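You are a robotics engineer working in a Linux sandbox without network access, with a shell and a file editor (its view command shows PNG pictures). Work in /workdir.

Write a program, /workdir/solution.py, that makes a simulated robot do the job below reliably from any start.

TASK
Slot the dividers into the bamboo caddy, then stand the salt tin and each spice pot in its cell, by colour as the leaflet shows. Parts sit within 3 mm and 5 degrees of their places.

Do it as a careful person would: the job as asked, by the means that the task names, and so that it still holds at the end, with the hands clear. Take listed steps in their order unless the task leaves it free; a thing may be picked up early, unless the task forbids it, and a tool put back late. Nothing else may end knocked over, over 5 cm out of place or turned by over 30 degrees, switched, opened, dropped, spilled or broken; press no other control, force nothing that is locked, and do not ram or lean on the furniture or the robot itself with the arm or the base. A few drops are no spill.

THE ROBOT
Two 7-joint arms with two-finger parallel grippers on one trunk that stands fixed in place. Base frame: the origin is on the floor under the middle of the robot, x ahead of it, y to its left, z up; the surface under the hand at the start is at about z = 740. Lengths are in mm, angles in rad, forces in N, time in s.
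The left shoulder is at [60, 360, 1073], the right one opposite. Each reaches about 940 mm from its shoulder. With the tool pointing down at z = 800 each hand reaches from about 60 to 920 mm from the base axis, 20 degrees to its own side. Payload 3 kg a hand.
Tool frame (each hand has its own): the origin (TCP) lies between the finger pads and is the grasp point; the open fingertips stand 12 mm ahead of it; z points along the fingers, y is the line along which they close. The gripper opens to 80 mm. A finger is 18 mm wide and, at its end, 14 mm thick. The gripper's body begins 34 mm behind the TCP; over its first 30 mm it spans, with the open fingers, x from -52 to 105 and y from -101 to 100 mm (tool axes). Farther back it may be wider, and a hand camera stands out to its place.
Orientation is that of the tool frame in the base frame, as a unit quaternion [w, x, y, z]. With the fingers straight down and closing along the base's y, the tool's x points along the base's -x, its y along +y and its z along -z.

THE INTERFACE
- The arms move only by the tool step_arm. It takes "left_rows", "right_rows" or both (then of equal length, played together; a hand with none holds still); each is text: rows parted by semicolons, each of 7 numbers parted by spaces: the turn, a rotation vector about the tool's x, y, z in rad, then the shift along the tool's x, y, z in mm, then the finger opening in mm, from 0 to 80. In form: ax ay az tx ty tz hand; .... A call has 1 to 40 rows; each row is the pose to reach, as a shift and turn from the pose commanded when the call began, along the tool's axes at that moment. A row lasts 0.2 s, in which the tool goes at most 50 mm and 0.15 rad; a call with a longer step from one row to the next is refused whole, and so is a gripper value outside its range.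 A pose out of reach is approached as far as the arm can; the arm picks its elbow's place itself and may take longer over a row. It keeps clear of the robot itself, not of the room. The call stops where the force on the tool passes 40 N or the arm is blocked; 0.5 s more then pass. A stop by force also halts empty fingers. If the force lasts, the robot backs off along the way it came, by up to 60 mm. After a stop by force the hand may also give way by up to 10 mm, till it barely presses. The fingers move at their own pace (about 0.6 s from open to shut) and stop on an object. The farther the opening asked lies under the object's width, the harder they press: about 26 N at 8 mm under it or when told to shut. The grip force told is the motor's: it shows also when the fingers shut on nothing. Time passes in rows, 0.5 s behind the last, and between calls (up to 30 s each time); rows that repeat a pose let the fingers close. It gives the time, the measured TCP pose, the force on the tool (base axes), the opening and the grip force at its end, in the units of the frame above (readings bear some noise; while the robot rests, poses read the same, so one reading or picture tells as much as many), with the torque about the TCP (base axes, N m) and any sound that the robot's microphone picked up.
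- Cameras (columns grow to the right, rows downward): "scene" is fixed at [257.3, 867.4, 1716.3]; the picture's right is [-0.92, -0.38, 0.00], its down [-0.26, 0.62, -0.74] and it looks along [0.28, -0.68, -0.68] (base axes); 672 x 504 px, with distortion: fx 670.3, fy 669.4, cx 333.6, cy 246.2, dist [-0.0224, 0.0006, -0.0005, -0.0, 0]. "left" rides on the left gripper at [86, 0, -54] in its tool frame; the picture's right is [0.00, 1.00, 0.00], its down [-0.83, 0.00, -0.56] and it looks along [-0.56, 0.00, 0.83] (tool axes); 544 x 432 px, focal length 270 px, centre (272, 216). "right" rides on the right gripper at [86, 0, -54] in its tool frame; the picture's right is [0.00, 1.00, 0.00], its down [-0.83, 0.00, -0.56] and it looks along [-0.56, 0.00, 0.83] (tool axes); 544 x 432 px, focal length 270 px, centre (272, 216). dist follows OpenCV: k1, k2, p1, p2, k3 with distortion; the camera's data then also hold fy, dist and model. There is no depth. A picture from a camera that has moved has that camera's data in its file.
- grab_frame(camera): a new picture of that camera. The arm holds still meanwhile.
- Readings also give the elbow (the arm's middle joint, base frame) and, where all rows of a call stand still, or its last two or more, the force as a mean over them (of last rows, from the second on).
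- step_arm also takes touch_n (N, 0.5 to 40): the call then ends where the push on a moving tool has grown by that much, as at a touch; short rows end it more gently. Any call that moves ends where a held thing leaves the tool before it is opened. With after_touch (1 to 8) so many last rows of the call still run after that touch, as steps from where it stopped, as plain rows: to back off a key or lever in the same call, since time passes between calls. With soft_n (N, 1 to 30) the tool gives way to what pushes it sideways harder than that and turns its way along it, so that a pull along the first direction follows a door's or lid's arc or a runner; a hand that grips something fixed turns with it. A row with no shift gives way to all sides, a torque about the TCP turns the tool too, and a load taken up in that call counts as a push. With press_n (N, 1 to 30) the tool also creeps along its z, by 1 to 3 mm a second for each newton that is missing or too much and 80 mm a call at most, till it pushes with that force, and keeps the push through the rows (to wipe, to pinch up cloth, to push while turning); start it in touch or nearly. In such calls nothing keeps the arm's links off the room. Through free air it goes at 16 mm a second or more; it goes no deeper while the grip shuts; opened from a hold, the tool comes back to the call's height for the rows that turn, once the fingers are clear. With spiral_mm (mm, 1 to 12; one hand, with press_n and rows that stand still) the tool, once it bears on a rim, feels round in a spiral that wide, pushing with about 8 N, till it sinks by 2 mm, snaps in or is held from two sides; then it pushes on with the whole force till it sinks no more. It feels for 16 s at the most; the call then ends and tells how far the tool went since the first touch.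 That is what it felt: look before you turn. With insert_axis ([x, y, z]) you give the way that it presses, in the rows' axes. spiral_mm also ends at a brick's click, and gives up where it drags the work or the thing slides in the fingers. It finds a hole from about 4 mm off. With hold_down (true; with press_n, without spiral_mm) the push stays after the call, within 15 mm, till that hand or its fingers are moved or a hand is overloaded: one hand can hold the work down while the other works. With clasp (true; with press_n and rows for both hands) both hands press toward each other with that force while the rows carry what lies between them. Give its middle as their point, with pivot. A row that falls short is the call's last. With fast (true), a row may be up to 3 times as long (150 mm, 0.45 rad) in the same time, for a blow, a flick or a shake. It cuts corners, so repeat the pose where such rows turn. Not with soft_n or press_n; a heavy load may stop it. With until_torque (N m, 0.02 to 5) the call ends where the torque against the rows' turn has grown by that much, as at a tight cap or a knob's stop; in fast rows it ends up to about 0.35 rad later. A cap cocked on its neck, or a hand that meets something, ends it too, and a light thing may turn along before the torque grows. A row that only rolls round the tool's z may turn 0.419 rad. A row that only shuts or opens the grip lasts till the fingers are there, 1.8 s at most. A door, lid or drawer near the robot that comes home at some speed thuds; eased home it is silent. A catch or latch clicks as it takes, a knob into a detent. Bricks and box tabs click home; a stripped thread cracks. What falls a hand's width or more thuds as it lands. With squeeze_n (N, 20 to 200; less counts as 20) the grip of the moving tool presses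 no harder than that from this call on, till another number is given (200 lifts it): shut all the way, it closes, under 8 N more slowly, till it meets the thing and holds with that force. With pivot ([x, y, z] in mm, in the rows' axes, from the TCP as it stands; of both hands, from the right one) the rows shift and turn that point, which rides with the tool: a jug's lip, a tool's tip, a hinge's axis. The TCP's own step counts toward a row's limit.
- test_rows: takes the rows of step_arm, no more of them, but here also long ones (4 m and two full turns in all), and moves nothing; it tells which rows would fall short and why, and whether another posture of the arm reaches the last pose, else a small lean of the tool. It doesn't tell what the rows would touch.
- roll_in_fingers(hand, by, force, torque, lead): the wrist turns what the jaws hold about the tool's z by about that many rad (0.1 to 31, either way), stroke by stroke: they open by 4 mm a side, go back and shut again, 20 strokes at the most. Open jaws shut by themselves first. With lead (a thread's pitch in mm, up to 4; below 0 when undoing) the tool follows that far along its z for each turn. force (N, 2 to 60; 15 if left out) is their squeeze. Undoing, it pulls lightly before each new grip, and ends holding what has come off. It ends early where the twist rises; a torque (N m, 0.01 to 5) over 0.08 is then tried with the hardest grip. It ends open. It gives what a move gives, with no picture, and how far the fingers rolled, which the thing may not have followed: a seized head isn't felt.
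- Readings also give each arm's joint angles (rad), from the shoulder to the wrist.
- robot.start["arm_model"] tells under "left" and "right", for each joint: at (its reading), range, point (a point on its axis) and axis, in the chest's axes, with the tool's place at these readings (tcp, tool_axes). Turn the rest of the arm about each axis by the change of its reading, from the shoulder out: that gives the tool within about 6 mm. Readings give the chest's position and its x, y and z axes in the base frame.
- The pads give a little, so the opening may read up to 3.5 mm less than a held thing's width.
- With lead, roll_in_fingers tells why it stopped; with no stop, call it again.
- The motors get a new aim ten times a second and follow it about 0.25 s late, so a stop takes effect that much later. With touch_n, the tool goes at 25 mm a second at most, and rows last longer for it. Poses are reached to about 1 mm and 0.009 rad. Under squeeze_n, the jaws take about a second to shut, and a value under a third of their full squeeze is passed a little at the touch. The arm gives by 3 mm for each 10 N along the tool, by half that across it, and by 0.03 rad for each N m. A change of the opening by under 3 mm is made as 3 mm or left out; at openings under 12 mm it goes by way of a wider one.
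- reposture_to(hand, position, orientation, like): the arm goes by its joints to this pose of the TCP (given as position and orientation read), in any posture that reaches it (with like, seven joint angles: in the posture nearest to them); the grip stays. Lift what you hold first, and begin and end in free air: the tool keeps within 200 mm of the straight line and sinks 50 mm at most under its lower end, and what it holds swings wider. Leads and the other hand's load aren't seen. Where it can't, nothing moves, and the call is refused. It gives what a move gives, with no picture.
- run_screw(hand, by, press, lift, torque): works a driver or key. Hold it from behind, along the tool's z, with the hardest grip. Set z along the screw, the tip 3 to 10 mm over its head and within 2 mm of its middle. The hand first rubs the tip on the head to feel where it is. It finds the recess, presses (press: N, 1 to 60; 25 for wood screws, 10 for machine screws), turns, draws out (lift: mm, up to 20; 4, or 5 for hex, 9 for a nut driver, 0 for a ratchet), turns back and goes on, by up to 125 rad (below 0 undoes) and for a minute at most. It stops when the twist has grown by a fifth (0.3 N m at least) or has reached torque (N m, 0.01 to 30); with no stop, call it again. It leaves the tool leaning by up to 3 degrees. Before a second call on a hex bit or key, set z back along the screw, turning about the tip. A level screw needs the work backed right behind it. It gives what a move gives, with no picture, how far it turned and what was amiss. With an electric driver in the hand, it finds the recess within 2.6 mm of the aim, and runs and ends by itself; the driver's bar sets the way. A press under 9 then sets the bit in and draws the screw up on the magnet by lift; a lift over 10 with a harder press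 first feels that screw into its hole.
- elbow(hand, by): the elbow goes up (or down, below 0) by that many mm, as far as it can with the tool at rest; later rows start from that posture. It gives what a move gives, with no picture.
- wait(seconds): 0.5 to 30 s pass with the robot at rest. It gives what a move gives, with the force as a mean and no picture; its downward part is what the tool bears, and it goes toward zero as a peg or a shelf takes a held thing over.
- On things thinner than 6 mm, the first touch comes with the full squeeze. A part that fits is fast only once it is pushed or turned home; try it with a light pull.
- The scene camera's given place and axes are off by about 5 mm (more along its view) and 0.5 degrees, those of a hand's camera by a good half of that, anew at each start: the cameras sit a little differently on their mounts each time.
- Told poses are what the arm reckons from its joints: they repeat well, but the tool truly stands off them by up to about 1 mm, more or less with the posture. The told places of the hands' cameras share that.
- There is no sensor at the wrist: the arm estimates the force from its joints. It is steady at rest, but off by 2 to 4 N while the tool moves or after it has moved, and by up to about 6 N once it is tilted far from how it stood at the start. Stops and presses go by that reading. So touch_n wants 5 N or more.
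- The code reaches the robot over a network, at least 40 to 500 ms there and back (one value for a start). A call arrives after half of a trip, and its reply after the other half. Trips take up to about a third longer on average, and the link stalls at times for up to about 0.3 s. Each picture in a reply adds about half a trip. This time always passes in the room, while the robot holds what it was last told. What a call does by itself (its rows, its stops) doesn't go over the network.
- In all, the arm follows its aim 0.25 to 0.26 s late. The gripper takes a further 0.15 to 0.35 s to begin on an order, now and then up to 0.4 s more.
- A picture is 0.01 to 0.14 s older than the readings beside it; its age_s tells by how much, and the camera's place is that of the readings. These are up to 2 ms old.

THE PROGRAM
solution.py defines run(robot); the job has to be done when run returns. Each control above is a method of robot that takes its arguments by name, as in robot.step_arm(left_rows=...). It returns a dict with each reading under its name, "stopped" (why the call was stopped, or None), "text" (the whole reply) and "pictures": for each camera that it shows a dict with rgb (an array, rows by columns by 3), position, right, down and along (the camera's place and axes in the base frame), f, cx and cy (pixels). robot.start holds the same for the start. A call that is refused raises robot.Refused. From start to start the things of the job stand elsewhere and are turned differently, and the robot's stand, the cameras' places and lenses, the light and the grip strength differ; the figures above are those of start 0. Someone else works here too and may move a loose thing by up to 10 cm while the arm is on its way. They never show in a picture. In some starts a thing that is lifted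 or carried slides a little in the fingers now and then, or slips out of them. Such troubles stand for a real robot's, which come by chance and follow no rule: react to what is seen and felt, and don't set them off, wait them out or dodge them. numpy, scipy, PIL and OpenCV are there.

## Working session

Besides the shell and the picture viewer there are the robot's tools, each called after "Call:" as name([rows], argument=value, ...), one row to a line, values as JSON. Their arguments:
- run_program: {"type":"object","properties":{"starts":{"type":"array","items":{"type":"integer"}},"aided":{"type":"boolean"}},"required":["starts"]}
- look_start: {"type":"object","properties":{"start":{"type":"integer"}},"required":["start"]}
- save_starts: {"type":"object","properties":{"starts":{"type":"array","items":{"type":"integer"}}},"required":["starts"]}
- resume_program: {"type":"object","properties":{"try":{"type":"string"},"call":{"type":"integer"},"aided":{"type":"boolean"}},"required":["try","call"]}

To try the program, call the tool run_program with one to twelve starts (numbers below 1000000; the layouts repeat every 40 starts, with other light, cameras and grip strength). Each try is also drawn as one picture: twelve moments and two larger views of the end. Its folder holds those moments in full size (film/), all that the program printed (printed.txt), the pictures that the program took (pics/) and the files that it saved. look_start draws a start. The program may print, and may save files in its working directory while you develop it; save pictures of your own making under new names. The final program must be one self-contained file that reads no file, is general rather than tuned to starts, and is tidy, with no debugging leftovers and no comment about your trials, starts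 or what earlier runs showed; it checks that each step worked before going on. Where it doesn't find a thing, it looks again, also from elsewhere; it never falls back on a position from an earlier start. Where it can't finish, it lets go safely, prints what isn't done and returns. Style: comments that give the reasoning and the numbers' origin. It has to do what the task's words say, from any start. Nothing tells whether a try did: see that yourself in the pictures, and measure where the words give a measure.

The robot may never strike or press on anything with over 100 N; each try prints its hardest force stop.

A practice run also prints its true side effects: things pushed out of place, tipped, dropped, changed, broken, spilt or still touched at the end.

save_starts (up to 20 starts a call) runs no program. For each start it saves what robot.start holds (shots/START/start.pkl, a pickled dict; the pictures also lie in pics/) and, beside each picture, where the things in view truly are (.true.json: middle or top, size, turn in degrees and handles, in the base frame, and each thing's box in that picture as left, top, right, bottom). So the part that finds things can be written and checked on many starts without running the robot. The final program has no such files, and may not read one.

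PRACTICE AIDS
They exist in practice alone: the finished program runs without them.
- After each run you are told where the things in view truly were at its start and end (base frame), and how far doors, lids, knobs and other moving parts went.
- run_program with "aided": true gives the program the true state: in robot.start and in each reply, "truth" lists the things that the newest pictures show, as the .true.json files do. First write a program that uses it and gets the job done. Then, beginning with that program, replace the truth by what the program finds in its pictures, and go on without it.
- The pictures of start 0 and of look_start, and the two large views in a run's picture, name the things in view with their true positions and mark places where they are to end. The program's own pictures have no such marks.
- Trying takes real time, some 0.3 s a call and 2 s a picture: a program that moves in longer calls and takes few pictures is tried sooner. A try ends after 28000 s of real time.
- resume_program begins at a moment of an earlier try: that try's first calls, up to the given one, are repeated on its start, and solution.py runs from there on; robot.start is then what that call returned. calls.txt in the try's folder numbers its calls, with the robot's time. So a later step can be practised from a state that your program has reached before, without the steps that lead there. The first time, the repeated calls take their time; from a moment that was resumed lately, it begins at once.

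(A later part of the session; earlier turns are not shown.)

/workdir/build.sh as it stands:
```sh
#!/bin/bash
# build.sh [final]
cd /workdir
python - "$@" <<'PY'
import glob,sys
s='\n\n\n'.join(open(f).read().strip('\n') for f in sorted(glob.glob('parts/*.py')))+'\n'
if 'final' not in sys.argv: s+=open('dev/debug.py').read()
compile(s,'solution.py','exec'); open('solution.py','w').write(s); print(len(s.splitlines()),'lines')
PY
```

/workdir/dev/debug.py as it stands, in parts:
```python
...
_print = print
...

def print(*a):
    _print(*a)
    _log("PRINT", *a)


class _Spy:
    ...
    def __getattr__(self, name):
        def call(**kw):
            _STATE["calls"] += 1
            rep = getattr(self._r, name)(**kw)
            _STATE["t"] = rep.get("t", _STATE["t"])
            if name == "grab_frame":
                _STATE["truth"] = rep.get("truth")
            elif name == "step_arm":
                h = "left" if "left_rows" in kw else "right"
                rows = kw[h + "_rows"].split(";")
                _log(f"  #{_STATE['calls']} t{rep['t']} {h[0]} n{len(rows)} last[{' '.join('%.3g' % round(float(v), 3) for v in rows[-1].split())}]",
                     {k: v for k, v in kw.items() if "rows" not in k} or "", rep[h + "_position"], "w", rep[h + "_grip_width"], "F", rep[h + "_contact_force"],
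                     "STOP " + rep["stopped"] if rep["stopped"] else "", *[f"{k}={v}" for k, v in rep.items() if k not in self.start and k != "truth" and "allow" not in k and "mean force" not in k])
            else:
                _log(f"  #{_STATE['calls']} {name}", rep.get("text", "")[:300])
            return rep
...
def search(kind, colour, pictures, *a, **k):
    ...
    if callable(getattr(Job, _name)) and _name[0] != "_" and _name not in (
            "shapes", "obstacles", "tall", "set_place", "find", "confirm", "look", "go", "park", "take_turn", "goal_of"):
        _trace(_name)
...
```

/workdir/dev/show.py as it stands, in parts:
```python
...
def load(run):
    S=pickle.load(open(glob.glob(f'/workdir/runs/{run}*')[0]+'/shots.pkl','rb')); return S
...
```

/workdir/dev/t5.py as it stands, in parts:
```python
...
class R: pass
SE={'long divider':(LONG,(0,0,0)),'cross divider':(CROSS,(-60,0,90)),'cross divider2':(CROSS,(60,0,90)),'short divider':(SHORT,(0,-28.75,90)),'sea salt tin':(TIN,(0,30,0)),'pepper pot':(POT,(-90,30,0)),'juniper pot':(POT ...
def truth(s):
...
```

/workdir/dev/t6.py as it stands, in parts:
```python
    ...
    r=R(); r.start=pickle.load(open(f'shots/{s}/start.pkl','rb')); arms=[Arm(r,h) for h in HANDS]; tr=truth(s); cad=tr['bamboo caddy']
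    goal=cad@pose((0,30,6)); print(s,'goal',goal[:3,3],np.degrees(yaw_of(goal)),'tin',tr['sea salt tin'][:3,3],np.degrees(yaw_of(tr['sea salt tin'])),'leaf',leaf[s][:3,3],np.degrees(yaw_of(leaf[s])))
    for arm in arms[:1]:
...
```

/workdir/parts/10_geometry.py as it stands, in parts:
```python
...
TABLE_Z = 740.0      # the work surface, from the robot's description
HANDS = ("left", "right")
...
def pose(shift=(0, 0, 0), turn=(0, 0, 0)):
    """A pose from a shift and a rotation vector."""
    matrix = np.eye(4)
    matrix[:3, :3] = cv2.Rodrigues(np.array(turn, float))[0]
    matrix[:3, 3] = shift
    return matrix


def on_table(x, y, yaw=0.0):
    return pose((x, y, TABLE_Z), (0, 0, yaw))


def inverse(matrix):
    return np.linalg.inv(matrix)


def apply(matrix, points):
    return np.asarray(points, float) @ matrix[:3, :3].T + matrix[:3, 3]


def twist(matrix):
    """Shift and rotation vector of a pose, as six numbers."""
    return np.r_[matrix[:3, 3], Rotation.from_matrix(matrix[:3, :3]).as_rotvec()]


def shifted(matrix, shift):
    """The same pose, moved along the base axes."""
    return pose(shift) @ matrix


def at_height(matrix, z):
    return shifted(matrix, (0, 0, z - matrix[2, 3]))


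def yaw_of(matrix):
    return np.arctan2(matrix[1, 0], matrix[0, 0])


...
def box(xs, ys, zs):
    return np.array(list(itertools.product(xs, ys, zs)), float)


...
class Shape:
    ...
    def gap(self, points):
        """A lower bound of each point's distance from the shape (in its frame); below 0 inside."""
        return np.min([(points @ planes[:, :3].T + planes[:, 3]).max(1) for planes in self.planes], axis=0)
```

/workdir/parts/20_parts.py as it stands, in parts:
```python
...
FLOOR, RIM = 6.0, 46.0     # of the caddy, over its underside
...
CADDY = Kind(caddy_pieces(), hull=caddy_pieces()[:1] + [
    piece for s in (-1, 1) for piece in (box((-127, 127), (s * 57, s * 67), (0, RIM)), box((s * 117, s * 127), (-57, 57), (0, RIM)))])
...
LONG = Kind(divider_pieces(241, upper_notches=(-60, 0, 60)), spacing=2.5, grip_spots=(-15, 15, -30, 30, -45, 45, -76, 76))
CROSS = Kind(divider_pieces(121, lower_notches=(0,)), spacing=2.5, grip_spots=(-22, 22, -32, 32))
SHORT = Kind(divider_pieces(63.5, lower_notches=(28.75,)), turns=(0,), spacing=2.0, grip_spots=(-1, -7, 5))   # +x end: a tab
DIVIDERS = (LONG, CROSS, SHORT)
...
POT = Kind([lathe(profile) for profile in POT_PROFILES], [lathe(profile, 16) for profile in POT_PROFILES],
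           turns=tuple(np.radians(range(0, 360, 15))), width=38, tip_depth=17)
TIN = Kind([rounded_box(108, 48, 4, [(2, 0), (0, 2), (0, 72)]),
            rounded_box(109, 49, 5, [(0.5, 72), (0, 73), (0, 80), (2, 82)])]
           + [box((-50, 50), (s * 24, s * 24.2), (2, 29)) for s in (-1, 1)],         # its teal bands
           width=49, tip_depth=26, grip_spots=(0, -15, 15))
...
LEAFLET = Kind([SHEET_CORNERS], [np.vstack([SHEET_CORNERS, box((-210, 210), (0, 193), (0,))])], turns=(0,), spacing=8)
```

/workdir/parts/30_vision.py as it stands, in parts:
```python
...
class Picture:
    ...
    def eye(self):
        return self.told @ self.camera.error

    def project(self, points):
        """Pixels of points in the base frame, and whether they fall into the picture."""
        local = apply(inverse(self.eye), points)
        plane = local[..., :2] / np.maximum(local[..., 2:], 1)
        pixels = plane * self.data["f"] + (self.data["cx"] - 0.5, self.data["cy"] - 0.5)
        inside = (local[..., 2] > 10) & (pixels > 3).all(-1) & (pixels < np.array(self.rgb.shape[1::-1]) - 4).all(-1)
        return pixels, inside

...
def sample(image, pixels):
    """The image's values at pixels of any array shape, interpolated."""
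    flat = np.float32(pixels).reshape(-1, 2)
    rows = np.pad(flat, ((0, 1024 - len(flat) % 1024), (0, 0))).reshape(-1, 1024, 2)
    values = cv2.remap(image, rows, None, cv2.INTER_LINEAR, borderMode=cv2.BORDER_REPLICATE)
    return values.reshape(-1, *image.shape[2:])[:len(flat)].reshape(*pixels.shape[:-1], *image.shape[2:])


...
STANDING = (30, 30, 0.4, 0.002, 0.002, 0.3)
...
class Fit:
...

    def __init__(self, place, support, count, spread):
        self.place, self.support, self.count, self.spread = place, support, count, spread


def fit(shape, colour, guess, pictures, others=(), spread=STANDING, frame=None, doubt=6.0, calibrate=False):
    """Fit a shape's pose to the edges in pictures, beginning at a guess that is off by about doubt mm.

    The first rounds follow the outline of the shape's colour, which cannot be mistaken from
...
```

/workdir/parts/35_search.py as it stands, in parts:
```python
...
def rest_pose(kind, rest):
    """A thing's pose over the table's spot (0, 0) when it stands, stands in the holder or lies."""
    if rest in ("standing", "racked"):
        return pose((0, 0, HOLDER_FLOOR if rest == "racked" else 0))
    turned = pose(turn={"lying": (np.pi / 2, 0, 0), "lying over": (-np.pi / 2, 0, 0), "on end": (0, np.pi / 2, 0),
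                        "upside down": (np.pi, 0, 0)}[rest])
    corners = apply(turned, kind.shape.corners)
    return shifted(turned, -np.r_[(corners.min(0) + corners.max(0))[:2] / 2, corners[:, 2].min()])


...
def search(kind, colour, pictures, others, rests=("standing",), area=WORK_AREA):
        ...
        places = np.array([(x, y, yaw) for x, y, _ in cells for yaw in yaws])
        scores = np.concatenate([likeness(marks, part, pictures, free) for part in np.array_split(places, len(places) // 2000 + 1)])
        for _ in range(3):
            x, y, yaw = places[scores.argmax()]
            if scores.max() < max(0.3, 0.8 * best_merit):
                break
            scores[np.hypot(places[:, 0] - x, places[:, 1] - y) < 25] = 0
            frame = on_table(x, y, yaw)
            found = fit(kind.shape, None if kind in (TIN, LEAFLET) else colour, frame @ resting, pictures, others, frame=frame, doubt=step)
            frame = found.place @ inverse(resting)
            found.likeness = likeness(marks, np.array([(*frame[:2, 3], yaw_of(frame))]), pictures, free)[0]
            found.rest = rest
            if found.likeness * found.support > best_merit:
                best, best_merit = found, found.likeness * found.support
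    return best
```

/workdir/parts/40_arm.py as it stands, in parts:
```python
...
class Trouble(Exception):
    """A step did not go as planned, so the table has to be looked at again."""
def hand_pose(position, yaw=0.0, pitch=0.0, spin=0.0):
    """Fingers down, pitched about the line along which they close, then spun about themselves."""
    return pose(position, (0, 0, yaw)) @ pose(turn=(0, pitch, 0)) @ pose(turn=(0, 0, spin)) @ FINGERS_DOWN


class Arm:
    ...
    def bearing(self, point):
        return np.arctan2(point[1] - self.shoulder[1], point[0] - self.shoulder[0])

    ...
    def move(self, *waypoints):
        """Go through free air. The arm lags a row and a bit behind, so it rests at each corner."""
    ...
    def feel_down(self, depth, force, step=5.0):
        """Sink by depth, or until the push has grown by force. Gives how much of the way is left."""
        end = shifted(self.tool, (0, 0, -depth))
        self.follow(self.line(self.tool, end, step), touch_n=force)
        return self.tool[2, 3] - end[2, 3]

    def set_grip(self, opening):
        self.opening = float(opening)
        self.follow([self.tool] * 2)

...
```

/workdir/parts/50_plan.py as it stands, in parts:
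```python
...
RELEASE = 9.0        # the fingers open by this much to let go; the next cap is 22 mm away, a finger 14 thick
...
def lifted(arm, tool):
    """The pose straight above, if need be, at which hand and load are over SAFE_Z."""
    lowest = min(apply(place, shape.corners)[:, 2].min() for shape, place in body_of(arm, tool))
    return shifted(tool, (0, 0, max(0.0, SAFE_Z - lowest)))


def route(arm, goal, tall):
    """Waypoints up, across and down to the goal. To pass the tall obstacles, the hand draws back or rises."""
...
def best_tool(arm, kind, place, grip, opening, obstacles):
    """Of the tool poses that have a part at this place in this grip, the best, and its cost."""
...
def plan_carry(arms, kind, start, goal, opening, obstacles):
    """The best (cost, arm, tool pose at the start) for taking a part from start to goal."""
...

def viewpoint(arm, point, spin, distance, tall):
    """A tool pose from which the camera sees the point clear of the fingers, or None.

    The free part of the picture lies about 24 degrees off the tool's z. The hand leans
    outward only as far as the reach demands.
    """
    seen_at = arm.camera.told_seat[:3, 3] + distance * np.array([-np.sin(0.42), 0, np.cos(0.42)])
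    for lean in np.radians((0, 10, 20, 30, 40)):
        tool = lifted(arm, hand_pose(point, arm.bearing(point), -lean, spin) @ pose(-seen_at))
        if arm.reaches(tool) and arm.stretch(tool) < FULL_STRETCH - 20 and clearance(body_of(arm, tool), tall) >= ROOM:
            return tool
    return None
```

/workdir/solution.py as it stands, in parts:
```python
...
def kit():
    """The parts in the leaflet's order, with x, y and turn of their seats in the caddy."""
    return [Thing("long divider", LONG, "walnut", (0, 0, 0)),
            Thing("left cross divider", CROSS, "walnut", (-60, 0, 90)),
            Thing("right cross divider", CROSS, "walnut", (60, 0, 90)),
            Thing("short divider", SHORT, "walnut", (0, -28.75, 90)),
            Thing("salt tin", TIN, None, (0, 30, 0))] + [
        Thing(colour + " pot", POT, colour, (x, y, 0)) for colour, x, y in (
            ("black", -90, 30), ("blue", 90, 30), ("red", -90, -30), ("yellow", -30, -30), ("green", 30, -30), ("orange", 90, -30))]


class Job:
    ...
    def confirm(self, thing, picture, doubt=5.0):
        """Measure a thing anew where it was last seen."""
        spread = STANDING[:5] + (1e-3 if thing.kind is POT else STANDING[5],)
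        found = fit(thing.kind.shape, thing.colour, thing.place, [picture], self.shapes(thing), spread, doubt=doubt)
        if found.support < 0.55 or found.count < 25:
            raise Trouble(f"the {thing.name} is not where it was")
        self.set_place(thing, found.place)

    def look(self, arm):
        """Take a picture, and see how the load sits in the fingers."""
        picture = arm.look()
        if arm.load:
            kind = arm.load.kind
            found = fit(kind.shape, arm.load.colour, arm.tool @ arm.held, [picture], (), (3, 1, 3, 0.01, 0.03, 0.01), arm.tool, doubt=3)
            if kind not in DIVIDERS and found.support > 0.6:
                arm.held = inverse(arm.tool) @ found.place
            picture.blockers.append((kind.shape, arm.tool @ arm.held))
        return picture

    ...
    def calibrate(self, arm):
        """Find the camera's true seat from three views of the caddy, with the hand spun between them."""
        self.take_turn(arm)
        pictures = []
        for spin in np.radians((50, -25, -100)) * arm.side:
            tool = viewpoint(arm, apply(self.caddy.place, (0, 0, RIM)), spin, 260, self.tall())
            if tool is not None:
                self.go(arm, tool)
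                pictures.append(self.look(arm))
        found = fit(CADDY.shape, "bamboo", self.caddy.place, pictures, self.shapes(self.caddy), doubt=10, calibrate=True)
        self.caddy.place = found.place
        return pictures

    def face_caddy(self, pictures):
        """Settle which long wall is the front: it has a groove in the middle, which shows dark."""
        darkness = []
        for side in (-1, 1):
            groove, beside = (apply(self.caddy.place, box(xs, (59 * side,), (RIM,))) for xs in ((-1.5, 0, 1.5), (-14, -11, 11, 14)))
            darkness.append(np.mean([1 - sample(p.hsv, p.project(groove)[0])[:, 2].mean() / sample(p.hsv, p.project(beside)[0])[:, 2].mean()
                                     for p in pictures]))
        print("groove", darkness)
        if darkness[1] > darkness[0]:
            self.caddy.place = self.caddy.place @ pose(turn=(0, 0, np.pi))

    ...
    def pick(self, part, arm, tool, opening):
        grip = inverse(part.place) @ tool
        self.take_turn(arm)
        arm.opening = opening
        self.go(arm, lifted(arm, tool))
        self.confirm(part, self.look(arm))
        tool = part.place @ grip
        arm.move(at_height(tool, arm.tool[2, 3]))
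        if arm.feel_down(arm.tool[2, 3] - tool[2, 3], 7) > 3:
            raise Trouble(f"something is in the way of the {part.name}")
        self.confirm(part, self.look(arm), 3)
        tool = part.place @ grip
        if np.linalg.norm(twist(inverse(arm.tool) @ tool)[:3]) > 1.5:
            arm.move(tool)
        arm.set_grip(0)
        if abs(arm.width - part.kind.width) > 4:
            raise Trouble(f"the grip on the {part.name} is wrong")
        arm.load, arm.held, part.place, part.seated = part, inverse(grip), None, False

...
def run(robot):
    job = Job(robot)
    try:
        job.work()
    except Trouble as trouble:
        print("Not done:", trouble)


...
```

View /workdir/pics/m.png

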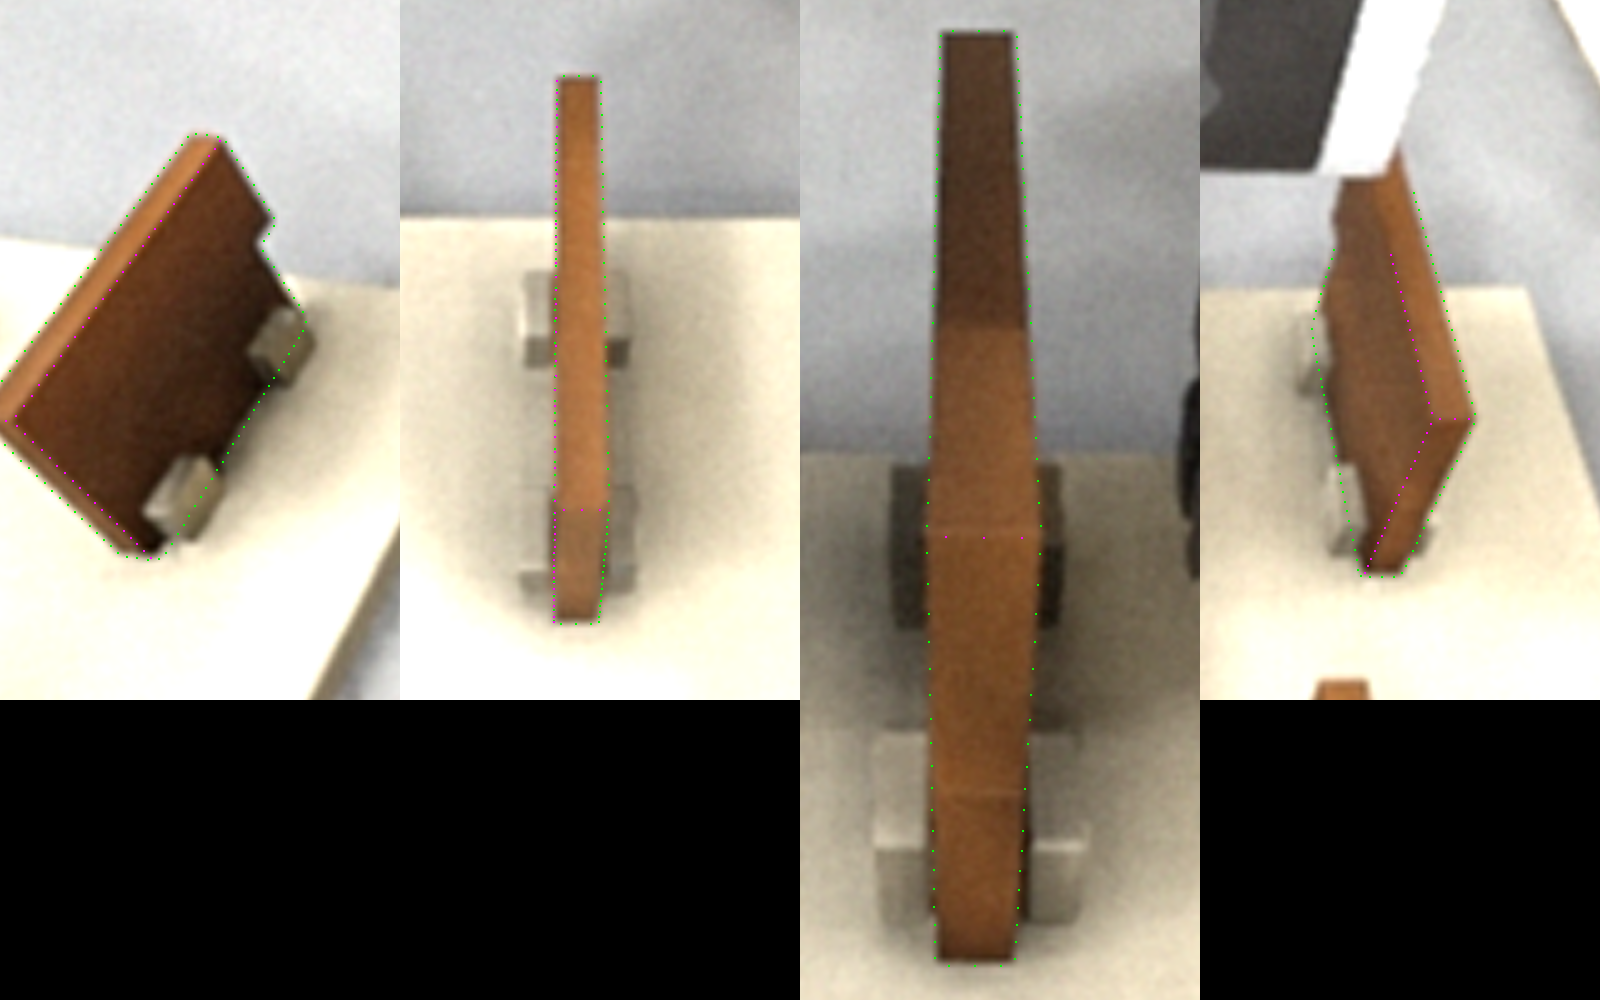

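```bash
cd /workdir && python - <<'EOF'
p='parts/50_plan.py'; s=open(p).read()
s=s.replace('''def viewpoint(arm, point, spin, distance, tall):
    """A tool pose from which the camera sees the point clear of the fingers, or None.

    The free part of the picture lies about 24 degrees off the tool's z. The hand leans
    outward only as far as the reach demands.
    """
    seen_at = arm.camera.told_seat[:3, 3] + distance * np.array([-np.sin(0.42), 0, np.cos(0.42)])
''','''def viewpoint(arm, point, spin, distance, tall, slant=0.42):
    """A tool pose from which the camera sees the point at this slant to the tool's z, or None.

    The part of the picture that the fingers leave free lies about 0.42 rad off the tool's z.
    The hand leans outward only as far as the reach demands.
    """
    seen_at = arm.camera.told_seat[:3, 3] + distance * np.array([-np.sin(slant), 0, np.cos(slant)])
''')
open(p,'w').write(s)
p='parts/30_vision.py'; s=open(p).read()
s=s.replace('''    def __init__(self, place, support, count, spread):
        self.place, self.support, self.count, self.spread = place, support, count, spread
''','''    def __init__(self, place, support, count, spread):
        self.place, self.support, self.count, self.spread = place, support, count, spread

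    @property
    def expected(self):
        return self.count / max(self.support, 1e-3)
''')
open(p,'w').write(s)
p='parts/35_search.py'; s=open(p).read()
s=s.replace("found = fit(kind.shape, None if kind in (TIN, LEAFLET) else colour, frame @ resting","found = fit(kind.shape, 'wood' if kind is CADDY else colour, frame @ resting".replace("'",'"'))
open(p,'w').write(s)
EOF
cat > parts/60_job.py <<'EOF'
# ----------------------------------------------------------------------------
# The job
# ----------------------------------------------------------------------------

HALF_TURN = pose(turn=(0, 0, np.pi))
ATTEMPTS = 7


class Thing:
    def __init__(self, name, kind, colour, seat=None):
        self.name, self.kind, self.colour = name, kind, colour
        self.seat = seat and pose((*seat[:2], FLOOR), (0, 0, np.radians(seat[2])))     # its pose in the caddy
        self.place = None        # its pose when last seen; None while it is held or not found
        self.seated = False
        self.attempts = 0


def kit():
    """The parts in the leaflet's order, with x, y and turn of their seats in the caddy."""
    return [Thing("long divider", LONG, "walnut", (0, 0, 0)),
            Thing("left cross divider", CROSS, "walnut", (-60, 0, 90)),
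            Thing("right cross divider", CROSS, "walnut", (60, 0, 90)),
            Thing("short divider", SHORT, "walnut", (0, -28.75, 90)),
            Thing("salt tin", TIN, None, (0, 30, 0))] + [
        Thing(colour + " pot", POT, colour, (x, y, 0)) for colour, x, y in (
            ("black", -90, 30), ("blue", 90, 30), ("red", -90, -30), ("yellow", -30, -30), ("green", 30, -30), ("orange", 90, -30))]


class Job:
    def __init__(self, robot):
        self.robot = robot
        self.arms = [Arm(robot, hand) for hand in HANDS]
        self.active = self.arms[0]
        self.caddy, self.leaflet = Thing("caddy", CADDY, "wood"), Thing("leaflet", LEAFLET, None)
        self.parts = kit()
        # In this order things are sought: each explains away what a later one might be taken for.
        self.things = [self.caddy] + self.parts[4:] + [self.leaflet] + self.parts[:4]

    # -- what is where --

    def shapes(self, *but):
        return [(thing.kind.shape, thing.place) for thing in self.things if thing.place is not None and thing not in but]

    def obstacles(self, *but):
        return [(thing.kind.hull, thing.place) for thing in self.things if thing.place is not None and thing not in but]

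    def tall(self):
        return [(LEAFLET.hull, self.leaflet.place)] if self.leaflet.place is not None else []

    def goal_of(self, part):
        return self.caddy.place @ part.seat

    def set_place(self, thing, place):
        if thing is self.caddy and thing.place is not None:
            for part in self.parts:
                if part.seated:
                    part.place = place @ inverse(thing.place) @ part.place
        thing.place = place

    def measure(self, thing, pictures, doubt=5.0, guess=None):
        """Fit a thing anew where it was last seen, by its colour first and, if that is poor, by edges alone."""
        guess = thing.place if guess is None else guess
        spread = STANDING[:5] + (1e-3 if thing.kind is POT else STANDING[5],)
        fits = []
        for colour in dict.fromkeys((thing.colour, None)):
            fits.append(fit(thing.kind.shape, colour, guess, pictures, self.shapes(thing), spread, doubt=doubt))
            if fits[-1].support > 0.85:
                break
        return max(fits, key=lambda found: found.support)

    def confirm(self, thing, picture, doubt=5.0):
        found = self.measure(thing, [picture], doubt)
        if found.support < 0.62 or found.count < 25:
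            raise Trouble(f"the {thing.name} is not where it was")
        self.set_place(thing, found.place)

    def find(self, thing, pictures):
        rests = ("racked",) if thing.kind in DIVIDERS else ("standing",)
        riders = [part for part in self.parts if part.seated and thing is self.caddy]
        found = search(thing.kind, "bamboo" if thing is self.caddy else thing.colour, pictures, self.shapes(thing, *riders), rests)
        if not (found and found.likeness > 0.2 and found.support > 0.5):
            return False
        if thing is self.caddy and thing.place is not None and found.place[:2, 0] @ thing.place[:2, 0] < 0:
            found.place = found.place @ HALF_TURN        # it has been moved, but hardly turned round
        self.set_place(thing, found.place)
        return True

    def take_stock(self, pictures):
        """Check every loose thing that these pictures should show, and seek those that are gone."""
        missing = []
        for thing in self.things:
            if thing.seated or any(arm.load is thing for arm in self.arms):
                continue
            found = self.measure(thing, pictures) if thing.place is not None else None
            if found and found.support > 0.66 and found.count > 60:
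                self.set_place(thing, found.place)
            elif found is None or (found.expected > 60 and thing is not self.leaflet):
                missing.append(thing)
        for thing in missing:
            if thing is not self.caddy:
                thing.place = None
        return [thing for thing in missing if not self.find(thing, pictures)]

    def look(self, arm):
        """Take a picture, and see how the load sits in the fingers."""
        picture = arm.look()
        if arm.load:
            kind = arm.load.kind
            found = fit(kind.shape, arm.load.colour, arm.tool @ arm.held, [picture], (), (3, 1, 3, 0.01, 0.03, 0.01), arm.tool, doubt=3)
            if kind not in DIVIDERS and found.support > 0.6:
                arm.held = inverse(arm.tool) @ found.place
            picture.blockers.append((kind.shape, arm.tool @ arm.held))
        return picture

    # -- getting about --

    def go(self, arm, goal):
        arm.move(*route(arm, goal, self.tall()))

    def park(self, arm):
        home = hand_pose((350, 430 * arm.side, 1060))
        if np.linalg.norm(arm.tool[:3, 3] - home[:3, 3]) > 10:
            self.go(arm, home)

    def take_turn(self, arm):
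        for other in self.arms:
            if other is not arm:
                self.park(other)
        self.active = arm

    def overview(self, arm):
        pictures = []
        for x in (600, 400):
            self.go(arm, hand_pose((x, 240 * arm.side, 1070)))
            pictures.append(self.look(arm))
        return pictures

    def views(self, arm, point, spins, distance, **options):
        """Pictures of a point with the hand spun by these angles, as far as the arm can take them."""
        self.take_turn(arm)
        pictures = []
        for spin in spins:
            tool = viewpoint(arm, point, spin, distance, self.tall(), **options)
            if tool is not None:
                self.go(arm, tool)
                pictures.append(self.look(arm))
        return pictures

    def calibrate(self, arm):
        """Find the camera's true seat from three views of the caddy, with the hand spun between them."""
        pictures = self.views(arm, apply(self.caddy.place, (0, 0, RIM)), np.radians((50, -25, -100)) * arm.side, 260)
        found = fit(CADDY.shape, "wood", self.caddy.place, pictures, self.shapes(self.caddy), doubt=10, calibrate=True)
        self.caddy.place = found.place
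        return pictures

    def face_caddy(self, pictures):
        """Settle which long wall is the front: it has a groove in the middle, which shows dark."""
        darkness = []
        for side in (-1, 1):
            groove, beside = (apply(self.caddy.place, box(xs, (59 * side,), (RIM,))) for xs in ((-1.5, 0, 1.5), (-14, -11, 11, 14)))
            darkness.append(np.mean([1 - sample(p.hsv, p.project(groove)[0])[:, 2].mean() / sample(p.hsv, p.project(beside)[0])[:, 2].mean()
                                     for p in pictures]))
        print("groove", np.array(darkness))
        if darkness[1] > darkness[0]:
            self.caddy.place = self.caddy.place @ HALF_TURN

    def face_short(self, part):
        """Settle which end of the short divider has the tab, which shows only from the side."""
        arm = min(self.arms, key=lambda arm: np.linalg.norm(part.place[:3, 3] - arm.shoulder))
        centre = apply(part.place, SHORT.shape.centre)
        across = (yaw_of(part.place) - arm.bearing(centre)) % np.pi - np.pi / 2
        pictures = self.views(arm, centre, [across * 0.8], 190, slant=0.65)
        found = max((self.measure(part, pictures, 7, part.place @ turn) for turn in (np.eye(4), HALF_TURN)), key=lambda found: found.support)
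        if found.support < 0.62:
            raise Trouble("the short divider is not where it was")
        part.place = found.place

    def survey(self):
        pictures = [picture for arm in self.arms for picture in self.overview(arm)]
        for thing in self.things:
            self.find(thing, pictures)
        close = [picture for arm in self.arms[::-1] for picture in self.calibrate(arm)]
        self.face_caddy(close)
        for thing in self.things[1:]:
            if thing.place is not None:
                thing.place = self.measure(thing, pictures).place

    def look_again(self, point):
        arm = self.active
        pictures = self.views(arm, point, np.radians((20, -70)) * arm.side, 330)
        if self.take_stock(pictures):
            for arm in self.arms:
                self.take_turn(arm)
                pictures += self.overview(arm)
            self.take_stock(pictures)

    # -- handling --

    def pick(self, part, arm, tool, opening):
        grip = inverse(part.place) @ tool
        self.take_turn(arm)
        arm.opening = opening
        self.go(arm, lifted(arm, tool))
        self.confirm(part, self.look(arm))
        tool = part.place @ grip
        arm.move(at_height(tool, arm.tool[2, 3]))
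        if arm.feel_down(arm.tool[2, 3] - tool[2, 3], 7) > 3:
            raise Trouble(f"something is in the way of the {part.name}")
        self.confirm(part, self.look(arm), 3)
        tool = part.place @ grip
        if np.linalg.norm(twist(inverse(arm.tool) @ tool)[:3]) > 2:
            arm.move(tool)
        arm.set_grip(0)
        if abs(arm.width - part.kind.width) > 4:
            arm.set_grip(opening)
            raise Trouble(f"the grip on the {part.name} is wrong")
        # The fingers have drawn the part to their middle; along them it sits as it was seen.
        miss = (part.place[:3, 3] - apply(arm.tool @ inverse(grip), (0, 0, 0))) @ arm.tool[:3, :3]
        arm.load, arm.held = part, pose(miss * (1, 0, 1)) @ inverse(grip)
        part.place, part.seated = None, False

    def check_load(self, arm):
        if arm.load and abs(arm.width - arm.load.kind.width) > 4:
            part, arm.load = arm.load, None
            raise Trouble(f"the {part.name} has slipped from the fingers")

    def put(self, arm):
        part = arm.load
        self.take_turn(arm)
        tool, _ = best_tool(arm, part.kind, self.goal_of(part), inverse(arm.held), part.kind.width + RELEASE, self.obstacles())
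        if tool is None:
            return self.set_down(arm)
        seat = inverse(self.caddy.place) @ tool @ arm.held

        def aim():
            return self.caddy.place @ seat @ inverse(arm.held)

        self.go(arm, lifted(arm, tool))
        self.check_load(arm)
        self.confirm(self.caddy, self.look(arm))
        arm.move(at_height(aim(), arm.tool[2, 3]))
        over_rim = RIM - FLOOR + 7
        if arm.feel_down(arm.tool[2, 3] - aim()[2, 3] - over_rim, 7) > 3:
            raise Trouble(f"the {part.name} met something over the rim")
        self.check_load(arm)
        self.confirm(self.caddy, self.look(arm), 3)
        arm.move(shifted(aim(), (0, 0, over_rim)))
        left = arm.feel_down(arm.tool[2, 3] - aim()[2, 3] + 3, 10, 2) - 3
        if left > 3:
            raise Trouble(f"the {part.name} is stuck {left:.0f} mm over its seat")
        arm.set_grip(part.kind.width + RELEASE)
        arm.load, part.place, part.seated = None, self.caddy.place @ seat, True
        arm.move(lifted(arm, arm.tool))
        picture = self.look(arm)
        self.confirm(self.caddy, picture)
        found = self.measure(part, [picture], 3)
        print(part.name, "off by", twist(inverse(self.caddy.place @ seat) @ found.place)[:3].round(1), round(left, 1))

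    def free_spots(self, part):
        """Places on the bare table between the arms where a part may stand for a while."""
        for x, y in sorted(itertools.product(range(420, 700, 35), range(-140, 141, 35)), key=lambda xy: np.hypot(xy[0] - 540, xy[1])):
            if all(other.gap(apply(inverse(where), [(x, y, TABLE_Z + z) for z in (5, 30)])).min() > part.kind.shape.radius + 15
                   for other, where in self.obstacles(part)):
                yield on_table(x, y)

    def set_down(self, arm):
        part = arm.load
        for spot, yaw in itertools.product(self.free_spots(part), (0, np.pi / 2)):
            spot = spot @ pose(turn=(0, 0, yaw))
            tool, _ = best_tool(arm, part.kind, spot, inverse(arm.held), part.kind.width + 24, self.obstacles())
            if tool is not None:
                break
        else:
            raise Trouble(f"there is no room to put the {part.name} down")
        self.go(arm, lifted(arm, tool))
        self.check_load(arm)
        arm.feel_down(arm.tool[2, 3] - tool[2, 3] - 12, 7)
        if arm.feel_down(arm.tool[2, 3] - tool[2, 3] + 3, 7, 1.5) > 12:
            raise Trouble(f"something is under the {part.name}")
        arm.set_grip(part.kind.width + 24)
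        arm.load, part.place = None, tool @ arm.held
        arm.move(lifted(arm, arm.tool))

    def bring(self, part):
        arm = next((arm for arm in self.arms if arm.load is part), None)
        if arm is None:
            if part.place is None:
                raise Trouble(f"the {part.name} has not been found")
            if part.kind is SHORT:
                self.face_short(part)
            opening, obstacles = part.kind.width + 24, self.obstacles(part)
            cost, arm, tool = plan_carry(self.arms, part.kind, part.place, self.goal_of(part), opening, obstacles)
            if arm is None:
                if plan_carry(self.arms, part.kind, self.goal_of(part), self.goal_of(part), part.kind.width + RELEASE, obstacles)[1] is None:
                    raise Trouble("caddy out of reach")
                cost, arm, tool = plan_carry(self.arms, part.kind, part.place, next(self.free_spots(part)), opening, obstacles)
            if arm is None:
                raise Trouble(f"neither hand can take the {part.name}")
            self.pick(part, arm, tool, opening)
        self.put(arm)

    def recover(self):
        arm = self.active
        if arm.load and abs(arm.width - arm.load.kind.width) > 4:
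            arm.load = None
        point = at_height(arm.tool, TABLE_Z + 20)[:3, 3]
        arm.move(lifted(arm, arm.tool))
        if not arm.load:
            arm.opening = 80.0
        self.look_again(point)

    def work(self):
        self.survey()
        for part in self.parts:
            while not part.seated and part.attempts < 3:
                part.attempts += 1
                try:
                    self.bring(part)
                except Trouble as trouble:
                    print(trouble)
                    self.recover()
            if self.active.load:
                self.set_down(self.active)
        for arm in self.arms:
            self.park(arm)
        print("not done:", [part.name for part in self.parts if not part.seated])


def run(robot):
    job = Job(robot)
    try:
        job.work()
    except Trouble as trouble:
        print("Not done:", trouble)
EOF
sed -i 's/"take_turn", "goal_of")/"take_turn", "goal_of", "measure", "check_load", "free_spots", "views")/' dev/debug.py
python - <<'EOF'
p='/workdir/dev/debug.py'; s=open(p).read()
s=s.replace('''def print(*a):
    _print(*a)
''','''def print(*a):
    if "off by" not in a and "groove" not in a:
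        _print(*a)
''')
s=s.replace('"STOP " + rep["stopped"]','"STOP " + rep["stopped"][:400]')
open(p,'w').write(s)
EOF
./build.sh
```

```text
1293 lines
```

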